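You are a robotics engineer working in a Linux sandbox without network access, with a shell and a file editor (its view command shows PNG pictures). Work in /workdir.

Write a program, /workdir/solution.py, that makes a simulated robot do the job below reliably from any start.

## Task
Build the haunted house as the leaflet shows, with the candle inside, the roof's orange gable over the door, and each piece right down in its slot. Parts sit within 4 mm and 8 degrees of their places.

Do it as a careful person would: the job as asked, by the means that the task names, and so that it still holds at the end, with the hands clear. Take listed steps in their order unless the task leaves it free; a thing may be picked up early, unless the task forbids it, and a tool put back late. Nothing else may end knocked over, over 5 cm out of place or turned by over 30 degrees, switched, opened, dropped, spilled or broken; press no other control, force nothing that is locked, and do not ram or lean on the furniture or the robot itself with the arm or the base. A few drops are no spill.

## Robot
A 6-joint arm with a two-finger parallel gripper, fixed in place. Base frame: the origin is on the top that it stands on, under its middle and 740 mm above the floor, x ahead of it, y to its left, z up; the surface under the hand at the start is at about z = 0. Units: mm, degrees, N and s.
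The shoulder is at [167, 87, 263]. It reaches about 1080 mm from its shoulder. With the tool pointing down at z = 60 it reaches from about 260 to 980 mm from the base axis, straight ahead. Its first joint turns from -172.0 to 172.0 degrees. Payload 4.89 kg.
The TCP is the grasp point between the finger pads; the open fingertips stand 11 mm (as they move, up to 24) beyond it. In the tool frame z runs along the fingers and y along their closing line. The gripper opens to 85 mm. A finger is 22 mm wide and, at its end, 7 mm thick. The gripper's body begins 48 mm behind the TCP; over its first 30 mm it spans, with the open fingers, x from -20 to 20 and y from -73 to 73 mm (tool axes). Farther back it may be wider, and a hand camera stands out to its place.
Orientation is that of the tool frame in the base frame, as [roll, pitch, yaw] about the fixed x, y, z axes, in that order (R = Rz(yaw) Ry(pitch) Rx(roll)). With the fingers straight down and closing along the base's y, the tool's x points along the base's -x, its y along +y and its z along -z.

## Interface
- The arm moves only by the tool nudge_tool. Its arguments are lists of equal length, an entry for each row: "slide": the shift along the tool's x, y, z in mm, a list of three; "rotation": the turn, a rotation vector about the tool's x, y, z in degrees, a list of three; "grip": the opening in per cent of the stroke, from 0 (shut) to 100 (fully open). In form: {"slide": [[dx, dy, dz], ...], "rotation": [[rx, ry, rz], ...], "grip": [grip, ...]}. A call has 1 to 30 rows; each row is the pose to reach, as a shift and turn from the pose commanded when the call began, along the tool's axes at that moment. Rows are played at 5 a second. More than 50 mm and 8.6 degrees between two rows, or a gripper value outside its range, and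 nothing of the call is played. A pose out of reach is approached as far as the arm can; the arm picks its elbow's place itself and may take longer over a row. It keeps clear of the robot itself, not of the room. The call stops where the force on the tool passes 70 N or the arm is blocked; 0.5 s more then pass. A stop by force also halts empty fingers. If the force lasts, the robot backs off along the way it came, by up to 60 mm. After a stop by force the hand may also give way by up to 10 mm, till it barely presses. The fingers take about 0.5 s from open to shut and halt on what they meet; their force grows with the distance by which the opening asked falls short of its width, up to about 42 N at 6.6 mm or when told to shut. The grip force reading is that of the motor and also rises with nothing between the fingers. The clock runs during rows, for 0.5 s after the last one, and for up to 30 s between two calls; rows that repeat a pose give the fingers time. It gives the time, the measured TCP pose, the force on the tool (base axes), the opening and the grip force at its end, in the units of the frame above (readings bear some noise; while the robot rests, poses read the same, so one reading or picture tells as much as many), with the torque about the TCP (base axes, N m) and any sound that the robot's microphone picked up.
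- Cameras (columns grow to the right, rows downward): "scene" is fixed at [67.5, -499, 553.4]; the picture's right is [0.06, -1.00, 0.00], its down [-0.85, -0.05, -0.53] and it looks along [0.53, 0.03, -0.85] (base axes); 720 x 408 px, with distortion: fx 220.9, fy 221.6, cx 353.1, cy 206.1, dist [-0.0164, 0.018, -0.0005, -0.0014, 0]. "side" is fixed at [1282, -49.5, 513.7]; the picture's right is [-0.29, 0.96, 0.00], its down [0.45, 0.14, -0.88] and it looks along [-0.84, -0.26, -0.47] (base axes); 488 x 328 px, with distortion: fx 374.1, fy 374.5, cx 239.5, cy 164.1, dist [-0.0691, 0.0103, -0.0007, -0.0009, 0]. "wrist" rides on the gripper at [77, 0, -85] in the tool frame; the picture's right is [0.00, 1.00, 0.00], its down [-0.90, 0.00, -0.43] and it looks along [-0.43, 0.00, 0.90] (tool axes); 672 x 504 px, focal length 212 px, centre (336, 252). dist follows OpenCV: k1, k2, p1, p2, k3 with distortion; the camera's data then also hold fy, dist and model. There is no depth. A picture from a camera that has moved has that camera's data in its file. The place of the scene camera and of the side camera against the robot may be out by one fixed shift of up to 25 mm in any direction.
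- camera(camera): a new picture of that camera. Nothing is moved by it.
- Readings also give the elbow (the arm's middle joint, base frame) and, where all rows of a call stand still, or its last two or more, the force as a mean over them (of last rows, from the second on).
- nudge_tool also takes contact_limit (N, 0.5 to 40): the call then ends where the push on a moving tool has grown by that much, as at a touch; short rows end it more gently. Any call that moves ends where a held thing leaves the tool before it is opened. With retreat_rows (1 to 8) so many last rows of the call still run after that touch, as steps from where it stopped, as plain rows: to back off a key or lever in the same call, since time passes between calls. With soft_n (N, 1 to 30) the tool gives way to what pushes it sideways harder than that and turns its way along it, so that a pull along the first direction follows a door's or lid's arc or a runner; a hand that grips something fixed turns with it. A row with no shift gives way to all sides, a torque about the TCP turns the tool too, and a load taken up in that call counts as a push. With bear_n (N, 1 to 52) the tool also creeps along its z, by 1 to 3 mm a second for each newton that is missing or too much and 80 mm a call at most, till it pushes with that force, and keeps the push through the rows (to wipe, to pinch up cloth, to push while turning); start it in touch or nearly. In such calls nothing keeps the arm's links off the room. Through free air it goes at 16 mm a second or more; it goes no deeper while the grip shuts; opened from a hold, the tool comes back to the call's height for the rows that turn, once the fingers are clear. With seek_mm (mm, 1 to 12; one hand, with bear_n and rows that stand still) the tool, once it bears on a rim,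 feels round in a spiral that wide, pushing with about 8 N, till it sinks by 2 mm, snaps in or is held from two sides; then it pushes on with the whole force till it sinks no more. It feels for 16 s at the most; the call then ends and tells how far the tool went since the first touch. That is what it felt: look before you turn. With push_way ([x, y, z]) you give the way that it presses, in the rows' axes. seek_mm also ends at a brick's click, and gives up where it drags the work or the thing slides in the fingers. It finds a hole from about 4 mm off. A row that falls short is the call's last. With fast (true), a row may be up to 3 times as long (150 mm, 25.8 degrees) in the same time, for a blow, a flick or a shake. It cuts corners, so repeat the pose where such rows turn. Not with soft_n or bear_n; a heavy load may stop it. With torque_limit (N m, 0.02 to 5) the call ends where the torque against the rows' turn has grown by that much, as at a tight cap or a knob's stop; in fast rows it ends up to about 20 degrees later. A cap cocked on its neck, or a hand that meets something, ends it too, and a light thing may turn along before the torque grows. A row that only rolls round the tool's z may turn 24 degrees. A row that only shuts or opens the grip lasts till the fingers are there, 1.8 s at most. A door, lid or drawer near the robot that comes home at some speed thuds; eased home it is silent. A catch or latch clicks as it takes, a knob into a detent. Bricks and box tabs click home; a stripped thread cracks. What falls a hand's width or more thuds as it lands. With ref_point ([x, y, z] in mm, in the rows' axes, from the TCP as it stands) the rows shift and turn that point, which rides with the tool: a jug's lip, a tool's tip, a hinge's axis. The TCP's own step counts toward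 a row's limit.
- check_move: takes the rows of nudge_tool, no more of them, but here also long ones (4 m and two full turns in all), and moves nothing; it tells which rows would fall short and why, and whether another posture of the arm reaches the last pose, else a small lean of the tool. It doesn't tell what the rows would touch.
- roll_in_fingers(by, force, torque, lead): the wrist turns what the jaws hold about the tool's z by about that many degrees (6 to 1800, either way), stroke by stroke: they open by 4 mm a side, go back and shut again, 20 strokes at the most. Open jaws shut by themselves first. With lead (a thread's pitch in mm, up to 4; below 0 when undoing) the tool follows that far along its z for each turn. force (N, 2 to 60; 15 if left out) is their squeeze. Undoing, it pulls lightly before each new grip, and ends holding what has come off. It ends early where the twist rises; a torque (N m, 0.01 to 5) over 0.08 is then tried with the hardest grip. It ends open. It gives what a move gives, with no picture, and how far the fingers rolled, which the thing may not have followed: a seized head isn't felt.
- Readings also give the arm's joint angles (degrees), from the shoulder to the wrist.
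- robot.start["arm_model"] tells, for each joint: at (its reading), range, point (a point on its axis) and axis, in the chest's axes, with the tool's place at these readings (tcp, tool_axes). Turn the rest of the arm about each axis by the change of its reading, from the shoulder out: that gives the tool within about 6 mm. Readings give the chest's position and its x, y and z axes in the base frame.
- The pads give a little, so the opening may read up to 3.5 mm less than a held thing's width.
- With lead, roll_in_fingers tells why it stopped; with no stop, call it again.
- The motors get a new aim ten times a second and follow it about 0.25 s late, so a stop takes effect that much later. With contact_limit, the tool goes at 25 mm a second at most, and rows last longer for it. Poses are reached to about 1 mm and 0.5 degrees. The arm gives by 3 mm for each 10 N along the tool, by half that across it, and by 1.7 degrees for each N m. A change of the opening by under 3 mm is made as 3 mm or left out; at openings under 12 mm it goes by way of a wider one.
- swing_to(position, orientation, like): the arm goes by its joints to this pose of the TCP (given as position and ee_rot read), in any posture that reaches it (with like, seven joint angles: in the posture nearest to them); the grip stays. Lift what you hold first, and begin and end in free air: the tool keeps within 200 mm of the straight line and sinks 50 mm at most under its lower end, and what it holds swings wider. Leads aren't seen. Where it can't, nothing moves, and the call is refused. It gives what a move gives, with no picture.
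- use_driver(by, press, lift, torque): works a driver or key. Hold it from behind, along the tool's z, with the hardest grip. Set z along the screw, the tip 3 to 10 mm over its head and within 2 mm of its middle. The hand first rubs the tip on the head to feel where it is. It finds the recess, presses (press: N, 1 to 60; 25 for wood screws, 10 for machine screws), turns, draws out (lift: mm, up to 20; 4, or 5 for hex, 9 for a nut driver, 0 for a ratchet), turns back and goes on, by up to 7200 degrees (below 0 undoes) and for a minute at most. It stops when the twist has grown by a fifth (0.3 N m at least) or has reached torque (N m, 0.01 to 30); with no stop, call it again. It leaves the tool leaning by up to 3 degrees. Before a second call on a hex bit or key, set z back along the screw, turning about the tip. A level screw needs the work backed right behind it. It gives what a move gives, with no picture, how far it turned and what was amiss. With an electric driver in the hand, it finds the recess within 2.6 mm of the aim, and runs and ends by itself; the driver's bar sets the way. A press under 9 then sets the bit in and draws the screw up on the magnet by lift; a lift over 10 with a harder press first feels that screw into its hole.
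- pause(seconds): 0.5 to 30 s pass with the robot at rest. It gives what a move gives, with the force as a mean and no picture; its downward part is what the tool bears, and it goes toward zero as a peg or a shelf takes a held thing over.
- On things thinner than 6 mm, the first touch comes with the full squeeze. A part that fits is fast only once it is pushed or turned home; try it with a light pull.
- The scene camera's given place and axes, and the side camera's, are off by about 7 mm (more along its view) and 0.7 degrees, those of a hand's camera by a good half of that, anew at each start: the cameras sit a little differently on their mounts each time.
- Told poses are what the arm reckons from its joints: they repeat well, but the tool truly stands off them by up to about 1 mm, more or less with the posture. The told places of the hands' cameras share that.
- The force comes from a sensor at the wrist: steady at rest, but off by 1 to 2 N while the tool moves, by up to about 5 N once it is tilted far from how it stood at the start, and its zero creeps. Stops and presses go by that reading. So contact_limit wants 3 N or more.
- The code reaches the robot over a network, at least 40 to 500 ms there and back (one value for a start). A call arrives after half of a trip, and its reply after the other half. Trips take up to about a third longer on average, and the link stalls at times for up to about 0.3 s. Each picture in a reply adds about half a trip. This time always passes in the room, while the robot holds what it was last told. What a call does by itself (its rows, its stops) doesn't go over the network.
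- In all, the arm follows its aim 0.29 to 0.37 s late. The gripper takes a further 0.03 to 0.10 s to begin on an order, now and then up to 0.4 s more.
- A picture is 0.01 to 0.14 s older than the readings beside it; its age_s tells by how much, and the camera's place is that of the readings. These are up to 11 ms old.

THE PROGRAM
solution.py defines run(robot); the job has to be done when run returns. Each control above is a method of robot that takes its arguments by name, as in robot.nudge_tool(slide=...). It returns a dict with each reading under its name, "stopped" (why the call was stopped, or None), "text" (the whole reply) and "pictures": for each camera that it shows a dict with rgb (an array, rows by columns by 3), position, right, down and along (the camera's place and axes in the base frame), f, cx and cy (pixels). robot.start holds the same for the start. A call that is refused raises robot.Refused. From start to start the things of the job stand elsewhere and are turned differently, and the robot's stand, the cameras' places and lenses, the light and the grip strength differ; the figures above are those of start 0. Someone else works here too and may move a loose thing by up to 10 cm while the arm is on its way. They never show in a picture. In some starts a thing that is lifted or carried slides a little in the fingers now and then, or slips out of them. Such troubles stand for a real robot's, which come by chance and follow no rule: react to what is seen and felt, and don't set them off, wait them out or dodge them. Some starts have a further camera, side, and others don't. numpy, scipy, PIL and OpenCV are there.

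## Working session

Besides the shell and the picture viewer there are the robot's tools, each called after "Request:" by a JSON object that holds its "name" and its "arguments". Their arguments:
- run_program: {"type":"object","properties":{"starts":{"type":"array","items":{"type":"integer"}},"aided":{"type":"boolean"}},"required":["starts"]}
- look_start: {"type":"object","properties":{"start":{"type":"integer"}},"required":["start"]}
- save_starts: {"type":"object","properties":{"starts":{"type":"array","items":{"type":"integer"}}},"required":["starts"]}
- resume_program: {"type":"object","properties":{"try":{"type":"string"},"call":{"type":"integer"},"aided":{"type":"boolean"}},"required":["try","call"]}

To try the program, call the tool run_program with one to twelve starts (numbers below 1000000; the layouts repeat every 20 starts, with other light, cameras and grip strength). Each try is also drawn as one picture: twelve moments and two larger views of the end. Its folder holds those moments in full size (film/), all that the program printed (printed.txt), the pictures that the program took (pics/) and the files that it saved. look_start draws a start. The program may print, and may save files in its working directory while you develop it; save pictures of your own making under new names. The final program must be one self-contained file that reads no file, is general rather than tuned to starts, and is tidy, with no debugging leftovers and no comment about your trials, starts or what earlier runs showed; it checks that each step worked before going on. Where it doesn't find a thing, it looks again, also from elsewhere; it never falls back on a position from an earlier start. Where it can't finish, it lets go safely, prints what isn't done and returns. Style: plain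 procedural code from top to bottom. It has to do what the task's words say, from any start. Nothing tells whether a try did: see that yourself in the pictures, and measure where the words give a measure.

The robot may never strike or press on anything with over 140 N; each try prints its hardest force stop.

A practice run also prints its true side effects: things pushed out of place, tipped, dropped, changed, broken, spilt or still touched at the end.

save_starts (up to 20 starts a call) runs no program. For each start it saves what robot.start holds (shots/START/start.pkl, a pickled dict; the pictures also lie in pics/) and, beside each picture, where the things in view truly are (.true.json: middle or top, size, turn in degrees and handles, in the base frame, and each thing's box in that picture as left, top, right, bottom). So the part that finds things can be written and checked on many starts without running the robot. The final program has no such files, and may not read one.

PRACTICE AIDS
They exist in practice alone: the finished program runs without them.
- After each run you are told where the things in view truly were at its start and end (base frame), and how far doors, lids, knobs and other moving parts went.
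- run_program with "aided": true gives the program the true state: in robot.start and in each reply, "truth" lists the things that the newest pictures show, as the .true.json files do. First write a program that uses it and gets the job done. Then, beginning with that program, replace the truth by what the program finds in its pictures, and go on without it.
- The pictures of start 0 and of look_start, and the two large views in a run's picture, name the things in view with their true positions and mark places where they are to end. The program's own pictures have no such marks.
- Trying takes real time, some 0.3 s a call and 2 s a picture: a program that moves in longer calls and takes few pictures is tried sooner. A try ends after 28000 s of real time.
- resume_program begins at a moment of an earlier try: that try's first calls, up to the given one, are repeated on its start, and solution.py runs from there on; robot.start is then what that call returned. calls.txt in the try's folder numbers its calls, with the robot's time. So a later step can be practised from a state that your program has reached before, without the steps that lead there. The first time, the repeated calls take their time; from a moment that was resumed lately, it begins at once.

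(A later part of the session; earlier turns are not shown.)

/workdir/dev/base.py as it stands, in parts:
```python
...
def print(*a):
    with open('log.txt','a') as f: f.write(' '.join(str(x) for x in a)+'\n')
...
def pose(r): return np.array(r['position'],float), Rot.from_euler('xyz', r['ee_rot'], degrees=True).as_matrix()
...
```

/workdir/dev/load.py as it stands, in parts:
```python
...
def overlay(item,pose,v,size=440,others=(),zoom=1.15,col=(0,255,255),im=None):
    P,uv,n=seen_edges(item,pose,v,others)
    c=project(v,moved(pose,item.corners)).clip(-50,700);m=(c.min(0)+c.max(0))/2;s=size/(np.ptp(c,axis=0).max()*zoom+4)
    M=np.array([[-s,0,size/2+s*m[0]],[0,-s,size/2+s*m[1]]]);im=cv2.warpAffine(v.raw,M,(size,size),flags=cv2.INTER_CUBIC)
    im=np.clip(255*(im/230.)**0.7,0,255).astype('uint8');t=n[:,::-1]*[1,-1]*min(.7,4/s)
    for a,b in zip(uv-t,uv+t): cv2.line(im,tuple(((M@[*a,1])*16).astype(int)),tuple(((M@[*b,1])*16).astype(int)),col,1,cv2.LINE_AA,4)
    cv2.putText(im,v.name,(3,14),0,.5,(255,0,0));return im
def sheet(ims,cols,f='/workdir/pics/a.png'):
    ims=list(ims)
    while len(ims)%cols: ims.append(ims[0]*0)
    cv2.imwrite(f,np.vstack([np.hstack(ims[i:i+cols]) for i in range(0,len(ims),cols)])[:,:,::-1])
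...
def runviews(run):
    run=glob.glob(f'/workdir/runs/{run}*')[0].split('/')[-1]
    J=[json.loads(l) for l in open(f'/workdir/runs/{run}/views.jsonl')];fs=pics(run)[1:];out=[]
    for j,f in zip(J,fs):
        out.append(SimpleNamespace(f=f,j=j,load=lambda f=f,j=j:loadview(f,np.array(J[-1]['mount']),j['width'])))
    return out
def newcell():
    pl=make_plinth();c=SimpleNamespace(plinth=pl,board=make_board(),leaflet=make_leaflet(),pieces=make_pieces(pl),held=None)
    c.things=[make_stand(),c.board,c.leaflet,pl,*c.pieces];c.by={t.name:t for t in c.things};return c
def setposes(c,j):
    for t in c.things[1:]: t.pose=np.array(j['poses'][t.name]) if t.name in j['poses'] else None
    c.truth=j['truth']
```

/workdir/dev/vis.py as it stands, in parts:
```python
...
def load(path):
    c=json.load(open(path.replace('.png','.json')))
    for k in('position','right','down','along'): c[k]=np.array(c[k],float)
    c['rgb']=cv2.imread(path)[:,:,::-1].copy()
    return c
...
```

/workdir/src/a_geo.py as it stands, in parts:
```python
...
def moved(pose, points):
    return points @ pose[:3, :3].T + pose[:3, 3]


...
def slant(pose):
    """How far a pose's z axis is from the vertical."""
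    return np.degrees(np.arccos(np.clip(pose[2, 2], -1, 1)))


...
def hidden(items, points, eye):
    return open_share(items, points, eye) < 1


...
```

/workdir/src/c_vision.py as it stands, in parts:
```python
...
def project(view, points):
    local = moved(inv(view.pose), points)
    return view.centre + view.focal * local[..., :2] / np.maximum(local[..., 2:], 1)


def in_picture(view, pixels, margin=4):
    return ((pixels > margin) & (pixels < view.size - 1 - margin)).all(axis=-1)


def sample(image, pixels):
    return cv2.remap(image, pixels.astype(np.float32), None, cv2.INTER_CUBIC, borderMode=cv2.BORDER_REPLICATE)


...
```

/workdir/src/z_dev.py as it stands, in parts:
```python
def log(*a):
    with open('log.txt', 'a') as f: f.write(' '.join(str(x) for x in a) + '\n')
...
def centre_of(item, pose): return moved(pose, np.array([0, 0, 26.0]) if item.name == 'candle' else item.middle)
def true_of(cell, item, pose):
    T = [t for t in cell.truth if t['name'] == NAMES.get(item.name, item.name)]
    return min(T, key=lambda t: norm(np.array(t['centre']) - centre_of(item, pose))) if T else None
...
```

```bash
cd /workdir && export OMP_NUM_THREADS=1 OPENBLAS_NUM_THREADS=1 && cat > dev/col.py <<'E'
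exec(open('/workdir/dev/load.py').read())
import collections,pickle
def tones(v):
    r,g,b=np.log(np.maximum(v,0)+5);return np.array([r-b,g-(r+b)/2,(r+g+b)/3])
c=newcell();out=[]
for run in sorted(os.listdir('/workdir/runs'))[-22:]:
    try: R=runviews(run)
    except Exception as e: continue
    for n,r in enumerate(R):
        if n%2 and len(R)>130: continue
        setposes(c,r.j);v=None
        for p in [c.plinth]+c.pieces:
            if p.pose is None or p.name==r.j['held']: continue
            t=true_of(c,p,p.pose)
            if t is None or (p is not c.plinth and norm(np.array(t['centre'])-centre_of(p,p.pose))>3): continue
            if v is None: v=r.load()
            pts=moved(p.pose,p.inner)
            if norm(pts.mean(0)-v.pose[:3,3])>360: continue
            px=project(v,pts);oth=[o for o in c.things if o is not p and o.pose is not None and o.name not in('board','leaflet','stand',r.j['held'])]
            free=in_picture(v,px)&~hidden([v.gripper]+[o for o in oth if o is not c.plinth or slant(p.pose)<20],pts,v.pose[:3,3])
            e=v.pose[:3,3]-pts.mean(0)
            if free.sum()<15 or (p.flat and abs(e@p.pose[:3,1])/norm(e)<0.4): continue
            col=np.median(sample(v.rgb,px[None])[0][free],0)
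            out.append((run,p.name,'lying' if p.flat and abs(p.pose[2,1])>0.8 else 'up',col))
pickle.dump(out,open('/workdir/dev/col.pkl','wb'))
E
time python dev/col.py && cat > dev/col2.py <<'E'
exec(open('/workdir/dev/load.py').read())
import pickle,collections
def tones(v):
    r,g,b=np.log(np.maximum(v,0)+5);return np.array([r-b,g-(r+b)/2,(r+g+b)/3])
c=newcell();out=pickle.load(open('/workdir/dev/col.pkl','rb'))
np.set_printoptions(precision=2,suppress=True,linewidth=200)
for run in sorted({o[0] for o in out}):
    T=np.array([tones(o[3]) for o in out if o[0]==run and o[1]=='plinth']);print(run,len(T),np.median(T,0),T.std(0))
for p in [c.plinth]+c.pieces:
    for k in('up','lying'):
        T=np.array([tones(o[3]) for o in out if o[1]==p.name and o[2]==k])
        if len(T): print('%-12s %-6s %4d'%(p.name,k,len(T)),'own',tones(np.array(p.colour)),'p5',np.percentile(T,5,0),'med',np.median(T,0),'p95',np.percentile(T,95,0))
E
python dev/col2.py
```

```text
017_start25 29 [0.19 0.13 4.28] [0.02 0.02 0.09]
018_start22 35 [0.11 0.17 4.18] [0.03 0.02 0.09]
018_start23 36 [0.18 0.14 4.23] [0.02 0.02 0.09]
021_start27 20 [0.12 0.14 4.23] [0.02 0.02 0.07]
021_start28 28 [0.2  0.12 4.25] [0.03 0.03 0.07]
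022_start43 43 [0.19 0.14 4.21] [0.04 0.02 0.13]
022_start45 49 [0.07 0.12 4.27] [0.04 0.02 0.15]
022_start47 44 [0.14 0.14 4.27] [0.03 0.02 0.09]
023_start44 28 [0.15 0.13 4.21] [0.04 0.02 0.15]
023_start48 33 [0.16 0.15 4.1 ] [0.04 0.02 0.13]
024_start52 16 [0.18 0.13 4.2 ] [0.03 0.01 0.09]
024_start60 10 [0.17 0.13 4.2 ] [0.02 0.01 0.05]
024_start62 13 [0.19 0.12 4.3 ] [0.03 0.01 0.09]
024_start64 17 [0.17 0.15 4.08] [0.03 0.02 0.1 ]
025_start52 31 [0.16 0.12 4.16] [0.04 0.02 0.12]
025_start60 48 [0.17 0.12 4.26] [0.04 0.02 0.15]
025_start62 26 [0.2  0.13 4.26] [0.04 0.02 0.09]
025_start64 30 [0.16 0.13 4.04] [0.04 0.02 0.15]
026_start67 47 [0.19 0.16 4.25] [0.03 0.02 0.09]
026_start72 42 [-0.06  0.16  4.09] [0.07 0.02 0.12]
plinth       up      625 own [0.15 0.14 4.34] p5 [-0.05  0.1   3.95] med [0.16 0.14 4.22] p95 [0.23 0.17 4.38]
candle       up      218 own [0.25 0.05 5.29] p5 [0.14 0.03 4.58] med [0.26 0.05 5.14] p95 [0.35 0.08 5.35]
door wall    up      226 own [-0.18 -0.53  4.29] p5 [-0.36 -0.58  3.7 ] med [-0.15 -0.51  3.99] p95 [ 0.27 -0.35  4.35]
door wall    lying     4 own [-0.18 -0.53  4.29] p5 [-0.44 -0.51  4.48] med [-0.42 -0.49  4.54] p95 [-0.22 -0.49  4.63]
window wall  up      162 own [ 0.04 -0.03  4.52] p5 [-0.07 -0.06  3.82] med [ 0.08 -0.02  4.19] p95 [0.21 0.01 4.44]
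window wall  lying    11 own [ 0.04 -0.03  4.52] p5 [-0.19 -0.03  4.5 ] med [-0.02 -0.02  4.71] p95 [ 0.04 -0.01  4.87]
right wall   up      231 own [0.5  0.52 4.23] p5 [0.29 0.42 3.37] med [0.48 0.52 3.93] p95 [0.61 0.59 4.24]
right wall   lying     5 own [0.5  0.52 4.23] p5 [0.16 0.5  4.22] med [0.4  0.51 4.43] p95 [0.45 0.52 4.56]
left wall    up      113 own [0.5  0.52 4.23] p5 [0.34 0.44 3.49] med [0.48 0.49 3.81] p95 [0.59 0.56 4.17]
left wall    lying     2 own [0.5  0.52 4.23] p5 [0.23 0.52 4.37] med [0.33 0.53 4.38] p95 [0.44 0.54 4.4 ]
roof         up      355 own [ 0.04 -0.04  3.88] p5 [-0.2  -0.07  3.47] med [ 0.04 -0.05  3.86] p95 [ 0.1  -0.02  4.09]
bat          up       89 own [ 0.2  -0.07  3.69] p5 [-0.14 -0.1   3.41] med [ 0.12 -0.07  3.64] p95 [ 0.22 -0.04  3.87]
bat          lying     6 own [ 0.2  -0.07  3.69] p5 [-0.2  -0.05  3.92] med [-0.19 -0.05  3.99] p95 [-0.17 -0.05  4.1 ]
chimney      up      259 own [ 0.93 -0.21  4.4 ] p5 [ 0.55 -0.26  3.93] med [ 0.97 -0.21  4.25] p95 [ 1.15 -0.05  4.62]
trunk        up      146 own [0.73 0.02 3.96] p5 [0.59 0.01 3.36] med [0.77 0.04 3.76] p95 [0.86 0.08 4.06]
trunk        lying     5 own [0.73 0.02 3.96] p5 [0.59 0.03 4.26] med [0.76 0.03 4.33] p95 [0.79 0.05 4.48]
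crown        up      132 own [0.77 0.1  4.35] p5 [0.53 0.08 3.84] med [0.8  0.12 4.24] p95 [0.89 0.14 4.6 ]
crown        lying    14 own [0.77 0.1  4.35] p5 [0.73 0.11 4.56] med [0.78 0.13 4.65] p95 [0.8  0.13 4.86]
gravestone   up      177 own [0.09 0.   4.7 ] p5 [-0.11 -0.01  3.98] med [0.14 0.02 4.23] p95 [0.27 0.07 4.65]
gravestone   lying    16 own [0.09 0.   4.7 ] p5 [-0.02  0.    4.83] med [0.08 0.01 5.03] p95 [0.16 0.03 5.13]
ghost        up       77 own [0.18 0.03 4.97] p5 [-0.01  0.01  4.49] med [0.19 0.03 4.78] p95 [0.27 0.05 4.98]
ghost        lying    19 own [0.18 0.03 4.97] p5 [-0.05  0.02  5.2 ] med [-0.    0.05  5.35] p95 [0.18 0.05 5.44]
right fence  up      219 own [ 1.35 -0.02  4.36] p5 [1.18 0.02 3.72] med [1.6  0.13 4.12] p95 [2.02 0.24 4.35]
right fence  lying    10 own [ 1.35 -0.02  4.36] p5 [1.43 0.11 4.31] med [1.56 0.12 4.44] p95 [1.7  0.13 4.52]
left fence   up      174 own [ 1.35 -0.02  4.36] p5 [1.25 0.02 3.74] med [1.58 0.13 4.05] p95 [1.93 0.23 4.31]
left fence   lying     5 own [ 1.35 -0.02  4.36] p5 [1.66 0.11 4.42] med [1.67 0.12 4.48] p95 [1.71 0.12 4.6 ]
real	1m7.356s
user	0m54.555s
sys	0m8.111s
```

```bash
cd /workdir && for r in 026_start72 026_start67; do echo $r; awk '/^GHOST/{p=1} /^RIGHT FENCE/{p=0} p' runs/$r/log.txt | grep "plan\|shut\|SETBACK\|gripped\|met" | cut -c1-130; done
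```

```text
026_start72
  plan ghost tested 203 [(22, 219, 4, 'holder', 'w41', 'lean 15 15', 'room 8.0 8.0'), (4, 0, 0, 'seat', 'w5', 'lean 0 0', 'room 8.
  shut F=[-0.6, -0.6, 3.2] w=42.0 g=26 off (0.1 -0.3 -0.5 | 0.1 0.1 -0.1)
  gripped ok d=[-0.3  0.2  0.2] tilt 0/0 w=42.0
SETBACK the ghost was laid down (practice)
  plan ghost tested 536 [(22, 702, 3, 'holder', 'w27', 'lean 30 60', 'room 7.0 7.0'), (3, 218, 5, 'holder', 'w41', 'lean 15 15', '
  shut F=[-1.8, -1.1, 2.6] w=14.9 g=0 STOP off (-0.3 -1.0 -3.7 | -0.1 0.1 -0.1)
SETBACK the fingers did not get the ghost
  plan ghost tested 527 [(22, 678, 3, 'holder', 'w27', 'lean 30 60', 'room 4.5 4.5'), (3, 218, 5, 'holder', 'w41', 'lean 15 15', '
  shut F=[-0.4, -2.4, 7.2] w=15.6 g=0 off (-0.2 -0.4 -2.6 | -0.0 0.4 0.0)
SETBACK the fingers did not get the ghost
  plan ghost tested 506 [(22, 682, 3, 'holder', 'w27', 'lean 45 45', 'room 6.5 7.5'), (3, 218, 5, 'holder', 'w41', 'lean 15 15', '
  shut F=[-2.5, -4.8, 5.6] w=27.6 g=26 off (-0.7 -0.1 -1.5 | -0.0 0.0 0.0)
  gripped ok d=[-0.   0.6  1.7] tilt 90/90 w=27.6
SETBACK the ghost slipped out of the fingers
  plan ghost tested 821 [(22, 665, 6, 'table', 'w27', 'lean 40 30', 'room 7.7 4.0'), (6, 671, 2, 'holder', 'w27', 'lean 45 45', 'r
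  shut F=[2.1, 2.0, 1.1] w=15.1 g=0 off (-0.0 -0.2 -0.7 | 0.1 0.1 0.2)
SETBACK the fingers did not get the ghost
  plan ghost tested 667 [(22, 466, 15, 'table', 'w27', 'lean 10 0', 'room 8.0 4.0'), (15, 682, 3, 'holder', 'w27', 'lean 45 45', '
  shut F=[0.2, 0.4, 1.3] w=34.1 g=26 off (0.4 0.1 0.1 | 0.1 -0.0 0.0)
SETBACK the fingers did not get the ghost
  plan ghost tested 632 [(22, 467, 11, 'table', 'w27', 'lean 10 0', 'room 8.0 4.0'), (11, 637, 3, 'holder', 'w31', 'lean 57 33', '
  shut F=[0.0, 0.6, 1.6] w=34.1 g=26 off (0.3 0.3 -0.3 | -0.3 -0.0 0.1)
SETBACK the fingers did not get the ghost
  plan ghost tested 673 [(22, 498, 15, 'table', 'w67', 'lean 10 0', 'room 4.6 4.0'), (15, 682, 3, 'holder', 'w27', 'lean 45 45', '
  shut F=[-0.3, 0.9, 1.1] w=66.7 g=26 off (-1.2 -0.0 -0.3 | 0.3 -0.2 0.0)
  gripped ok d=[-0.4  0.2  0.9] tilt 83/84 w=66.7
  plan ghost tested 511 [(22, 637, 3, 'holder', 'w31', 'lean 57 33', 'room 5.8 5.8'), (3, 218, 5, 'holder', 'w41', 'lean 15 15', '
  shut F=[1.4, 2.9, 2.6] w=39.1 g=26 off (0.2 0.6 0.1 | -0.4 0.1 -0.0)
SETBACK the fingers did not get the ghost
026_start67
  plan ghost tested 178 [(22, 2, 4, 'holder', 'w5', 'lean 10 10', 'room 8.0 8.0'), (4, 0, 0, 'seat', 'w5', 'lean 0 0', 'room 8.0 3
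  shut F=[0.8, -0.5, 0.7] w=4.8 g=36 off (-0.5 -0.0 -0.0 | 0.0 0.1 -0.0)
  gripped ok d=[-0.2  0.3  0.3] tilt 0/0 w=4.8
SETBACK the ghost was laid down (practice)
  plan ghost tested 49 [(22, 668, 1, 'seat', 'w27', 'lean 44 45', 'room 4.5 6.6')]
  shut F=[1.1, 0.5, -0.8] w=14.7 g=0 off (0.3 -0.0 0.2 | -0.2 0.2 -0.2)
SETBACK the fingers did not get the ghost
  plan ghost tested 41 [(22, 681, 0, 'seat', 'w27', 'lean 44 45', 'room 3.9 6.6')]
  shut F=[1.5, 1.0, 0.6] w=14.7 g=1 off (0.1 -0.9 0.0 | 0.2 -0.0 -0.3)
SETBACK the fingers did not get the ghost
  plan ghost tested 30 [(22, 661, 0, 'seat', 'w27', 'lean 57 33', 'room 4.2 5.8')]
  shut F=[2.2, 1.1, 0.1] w=14.7 g=0 off (0.0 0.3 -0.6 | -0.1 0.1 -0.2)
SETBACK the fingers did not get the ghost
  plan ghost tested 40 [(22, 685, 0, 'seat', 'w27', 'lean 57 33', 'room 4.1 6.4')]
  shut F=[1.9, 1.3, 0.5] w=15.4 g=0 off (0.3 0.4 -0.1 | -0.0 -0.2 -0.1)
SETBACK the fingers did not get the ghost
  plan ghost tested 428 [(22, 444, 18, 'table', 'w33', 'lean 2 0', 'room 3.3 4.0'), (18, 648, 1, 'seat', 'w27', 'lean 57 33', 'roo
  shut F=[0.8, 0.8, 1.5] w=39.0 g=39 off (-0.0 -0.4 -0.2 | -0.1 -0.1 -0.3)
SETBACK the fingers did not get the ghost
  plan ghost tested 427 [(22, 440, 18, 'table', 'w33', 'lean 1 0', 'room 4.0 4.0'), (18, 648, 1, 'seat', 'w27', 'lean 57 33', 'roo
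  shut F=[1.4, 0.7, 1.3] w=38.1 g=38 off (-0.4 0.0 0.1 | 0.2 -0.2 -0.0)
  gripped ok d=[ 0.1 -0.6 -0.2] tilt 90/90 w=38.1
  plan ghost tested 20 [(22, 648, 1, 'seat', 'w27', 'lean 56 33', 'room 4.6 5.8')]
  shut F=[2.7, 0.1, 0.2] w=15.4 g=0 off (-0.1 -0.4 0.1 | 0.0 -0.1 0.2)
SETBACK the fingers did not get the ghost
```

```bash
cd /workdir && export OMP_NUM_THREADS=1 OPENBLAS_NUM_THREADS=1 && cat > dev/t20.py <<'E'
exec(open('/workdir/dev/load.py').read())
c=newcell();ims=[]
for run in ('026_start67','026_start72'):
    R=runviews(run);cand=[]
    for n,r in enumerate(R):
        setposes(c,r.j);p=c.by['ghost']
        if p.pose is not None and abs(p.pose[2,1])>0.99 and r.j['held'] is None:
            d=norm(np.array(r.j['tool'])[:3,3]-p.pose[:3,3]);cand.append((d,n))
    for d,n in sorted(cand)[:12:4]:
        setposes(c,R[n].j);v=R[n].load();ims.append(overlay(p,p.pose,v,500))
    print([t for t in R[n].j['truth'] if 'ghost' in t['name']])
sheet(ims,3)
E
python dev/t20.py
```

```text
[{'name': 'wooden ghost', 'centre': [482.0, -42.0, 3.0], 'size': [42.0, 5.0, 67.0], 'yaw': 123.0, 'tilt': 90, 'foot_top_z': [0.0, 5.0]}]
[{'name': 'wooden ghost', 'centre': [287.0, 203.0, 8.0], 'size': [42.0, 5.0, 67.0], 'yaw': 17.0, 'tilt': 90, 'foot_top_z': [5.0, 10.0]}]
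```

View /workdir/pics/a.png

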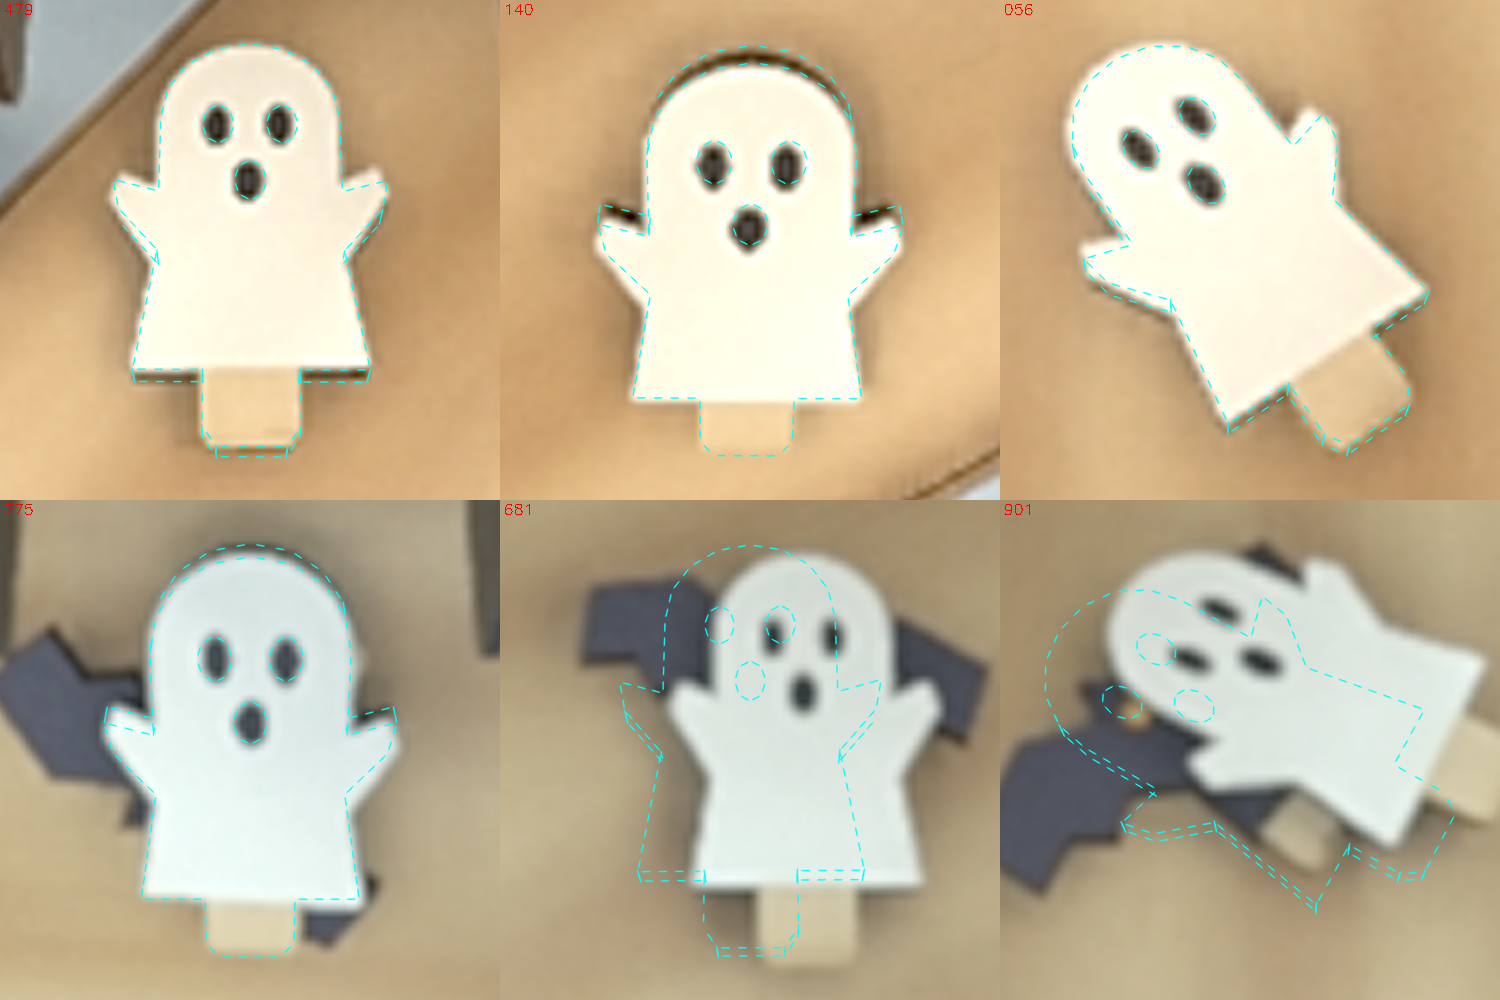

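```bash
cd /workdir && for r in 026_start72 026_start67; do echo $r; awk '/^GHOST/{exit} {print}' runs/$r/log.txt | grep -A3 "plan.*tested" | grep "plan\|shut\|met" | paste - - | sed 's/tested [0-9]* //; s/), (.*shut/) shut/; s/  */ /g' | grep -v "'w5'" | cut -c1-190; done
```

```text
026_start72
 plan candle [(12, 8, 2, 'seat', 'w36', 'lean 18 0', 'room 8.0 5.5')]	 shut F=[0.6, 1.3, 1.7] w=35.3 g=25 off (-0.5 0.2 -0.1 | 0.1 -0.1 -0.4)
 plan door wall [(20, 1363, 0, 'seat', 'w43', 'lean 46 45', 'room 4.8 4.3')]	 shut F=[0.9, 4.1, 3.6] w=43.9 g=26 off (-0.4 0.1 0.1 | 0.1 0.1 -0.0)
 plan door wall [(20, 309, 0, 'seat', 'w76', 'lean 36 30', 'room 5.5 5.5')]	 shut F=[-2.9, -2.7, -0.4] w=75.1 g=25 off (-0.0 -0.1 -0.1 | -0.2 0.1 0.1)
 plan window wall [(22, 923, 0, 'seat', 'w77', 'lean 46 45', 'room 3.2 5.5')]	 shut F=[0.4, 4.6, 4.8] w=75.1 g=23 off (0.0 -0.3 -1.3 | -0.2 0.4 0.2)
 plan window wall [(22, 843, 9, 'table', 'w77', 'lean 11 0', 'room 4.2 4.0') shut F=[-1.6, -0.3, -0.6] w=75.1 g=23 off (0.6 0.0 -0.3 | -0.2 0.2 -0.0)
 plan window wall [(22, 937, 0, 'seat', 'w77', 'lean 57 33', 'room 4.1 6.7')]	 shut F=[-1.7, -0.2, -1.8] w=75.1 g=23 off (0.1 -0.2 -0.5 | -0.0 0.1 -0.1)
 plan right wall [(48, 961, 31, 'table', 'w77', 'lean 45 45', 'room 4.3 5.5') shut F=[1.3, 3.6, -1.5] w=78.0 g=25 off (0.0 0.2 -0.4 | 0.2 0.0 0.0)
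 plan right wall [(48, 963, 17, 'table', 'w77', 'lean 49 45', 'room 5.5 5.5') shut F=[2.1, 4.4, 2.6] w=78.0 g=26 off (-0.1 0.2 -0.6 | -0.2 -0.2 -0.0)
 plan left wall [(54, 965, 13, 'holder', 'w77', 'lean 57 33', 'room 4.5 5.5') shut F=[1.9, 4.0, -2.8] w=78.0 g=26 off (-0.0 0.1 -0.5 | 0.2 -0.0 0.1)
 plan roof [(41, 7, 0, 'seat', 'w18', 'lean 0 0', 'room 8.0 8.0')]	 shut F=[-1.5, 0.5, 0.2] w=18.0 g=26 off (0.4 0.1 -0.7 | -0.0 -0.0 -0.1)
 plan chimney [(38, 3, 0, 'seat', 'w24', 'lean 0 0', 'room 8.0 8.0')]	 shut F=[-0.9, 1.0, 0.4] w=24.7 g=26 off (-0.8 0.3 -0.6 | -0.2 0.1 0.1)
 plan trunk [(20, 662, 13, 'table', 'w21', 'lean 1 0', 'room 5.2 4.0') shut F=[-1.0, -0.1, 0.6] w=22.1 g=25 off (-0.0 0.1 -0.1 | 0.2 -0.1 -0.2)
 plan trunk [(20, 962, 1, 'seat', 'w67', 'lean 49 45', 'room 3.8 7.7')]	 shut F=[1.8, 2.9, 2.4] w=67.9 g=26 off (-0.4 -0.2 -0.5 | 0.0 -0.2 0.1)
 plan crown [(24, 1232, 0, 'seat', 'w21', 'lean 46 45', 'room 5.3 5.3')]	 shut F=[-3.1, -3.8, 1.6] w=19.9 g=26 off (-0.1 0.5 -0.2 | 0.2 -0.2 0.0)
 plan gravestone [(20, 625, 2, 'holder', 'w31', 'lean 53 45', 'room 7.3 8.0') shut F=[2.7, 2.4, 1.9] w=31.9 g=26 off (0.2 0.8 0.2 | 0.1 0.1 -0.3)
026_start67
 plan candle [(12, 21, 0, 'seat', 'w36', 'lean 1 0', 'room 8.0 5.5')]	 shut F=[0.1, 0.4, 0.9] w=35.2 g=38 off (0.3 -0.2 -0.6 | -0.0 0.0 -0.3)
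 plan door wall [(20, 1325, 0, 'seat', 'w43', 'lean 46 45', 'room 4.9 8.0')]	 shut F=[-0.1, 0.2, -0.8] w=44.2 g=38 off (0.0 -0.2 -0.4 | 0.2 0.0 -0.2)
 plan window wall [(22, 923, 0, 'seat', 'w77', 'lean 46 45', 'room 3.4 5.5')]	 shut F=[0.2, 1.8, 1.4] w=75.2 g=36 off (-0.5 0.6 -1.4 | -0.2 0.2 0.2)
 plan window wall [(22, 937, 0, 'seat', 'w77', 'lean 23 33', 'room 6.7 6.7')]	 shut F=[-0.3, 0.5, 0.9] w=75.2 g=35 off (0.3 0.5 -0.6 | -0.0 -0.0 -0.0)
 plan right wall [(48, 961, 46, 'table', 'w77', 'lean 44 45', 'room 4.7 5.5') shut F=[1.7, 0.1, 2.0] w=78.1 g=39 off (0.1 0.0 -0.3 | -0.1 -0.2 0.2)
 plan right wall [(48, 973, 17, 'table', 'w77', 'lean 45 45', 'room 2.7 5.5') shut F=[1.5, 2.2, 3.3] w=78.1 g=39 off (0.3 -0.2 -1.3 | -0.4 -0.1 -0.0)
 plan right wall [(48, 965, 46, 'table', 'w77', 'lean 56 33', 'room 5.0 5.5') shut F=[2.4, -0.8, 2.3] w=78.1 g=39 off (-0.5 0.2 -0.7 | -0.1 -0.1 0.2)
 plan left wall [(54, 959, 23, 'table', 'w77', 'lean 31 60', 'room 4.7 5.5') shut F=[-2.0, 1.3, 7.9] w=65.3 g=1 off (-1.2 0.7 -1.9 | -0.3 0.0 -0.0)
 plan left wall [(54, 973, 23, 'table', 'w77', 'lean 45 45', 'room 2.3 5.5') shut F=[4.1, 0.4, 4.4] w=78.1 g=39 off (0.6 0.1 -1.9 | 0.1 -0.1 -0.3)
 plan roof [(41, 7, 0, 'seat', 'w18', 'lean 0 0', 'room 8.0 8.0')]	 shut F=[0.8, -0.2, 0.7] w=17.9 g=39 off (-0.1 -0.2 0.2 | 0.1 0.1 -0.1)
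 plan bat [(20, 671, 0, 'seat', 'w69', 'lean 44 45', 'room 4.1 8.0')]	 shut F=[1.0, 0.6, 0.3] w=70.1 g=39 off (-0.2 0.2 -0.6 | 0.2 0.1 0.0)
 plan chimney [(38, 1, 1, 'seat', 'w24', 'lean 1 0', 'room 8.0 8.0')]	 shut F=[1.0, 0.0, 1.1] w=24.3 g=39 off (0.1 -0.6 -0.5 | 0.1 0.1 -0.2)
 plan trunk [(20, 913, 0, 'seat', 'w65', 'lean 44 45', 'room 3.0 2.1')]	 shut F=[3.0, -1.6, 9.6] w=62.4 g=30 off (1.2 1.4 -1.9 | -0.3 0.3 0.2)
 plan trunk [(20, 893, 0, 'seat', 'w21', 'lean 57 33', 'room 3.4 3.4')]	 shut F=[3.0, -0.1, 3.9] w=22.1 g=39 off (0.5 0.2 -0.3 | 0.0 -0.3 0.0)
 plan crown [(24, 1520, 0, 'seat', 'w11', 'lean 45 45', 'room 1.6 6.4')]	 met F=[1.5, -0.5, 3.3] w=23.7 g=0 STOP off (-0.0 0.6 -3.2 | 0.0 -0.0 -0.1)
SETBACK the fingers met something near the crown	 plan crown [(24, 1232, 0, 'seat', 'w21', 'lean 45 45', 'room 3.8 5.3')]
 shut F=[1.0, -1.4, 1.6] w=4.8 g=36 off (-0.2 -0.2 -0.1 | -0.1 0.0 -0.0)	 plan gravestone [(20, 605, 0, 'seat', 'w31', 'lean 57 33', 'room 4.6 7.3')]
 shut F=[1.1, 0.2, -0.6] w=32.0 g=39 off (-0.1 0.2 0.3 | -0.1 -0.2 -0.0)	
```

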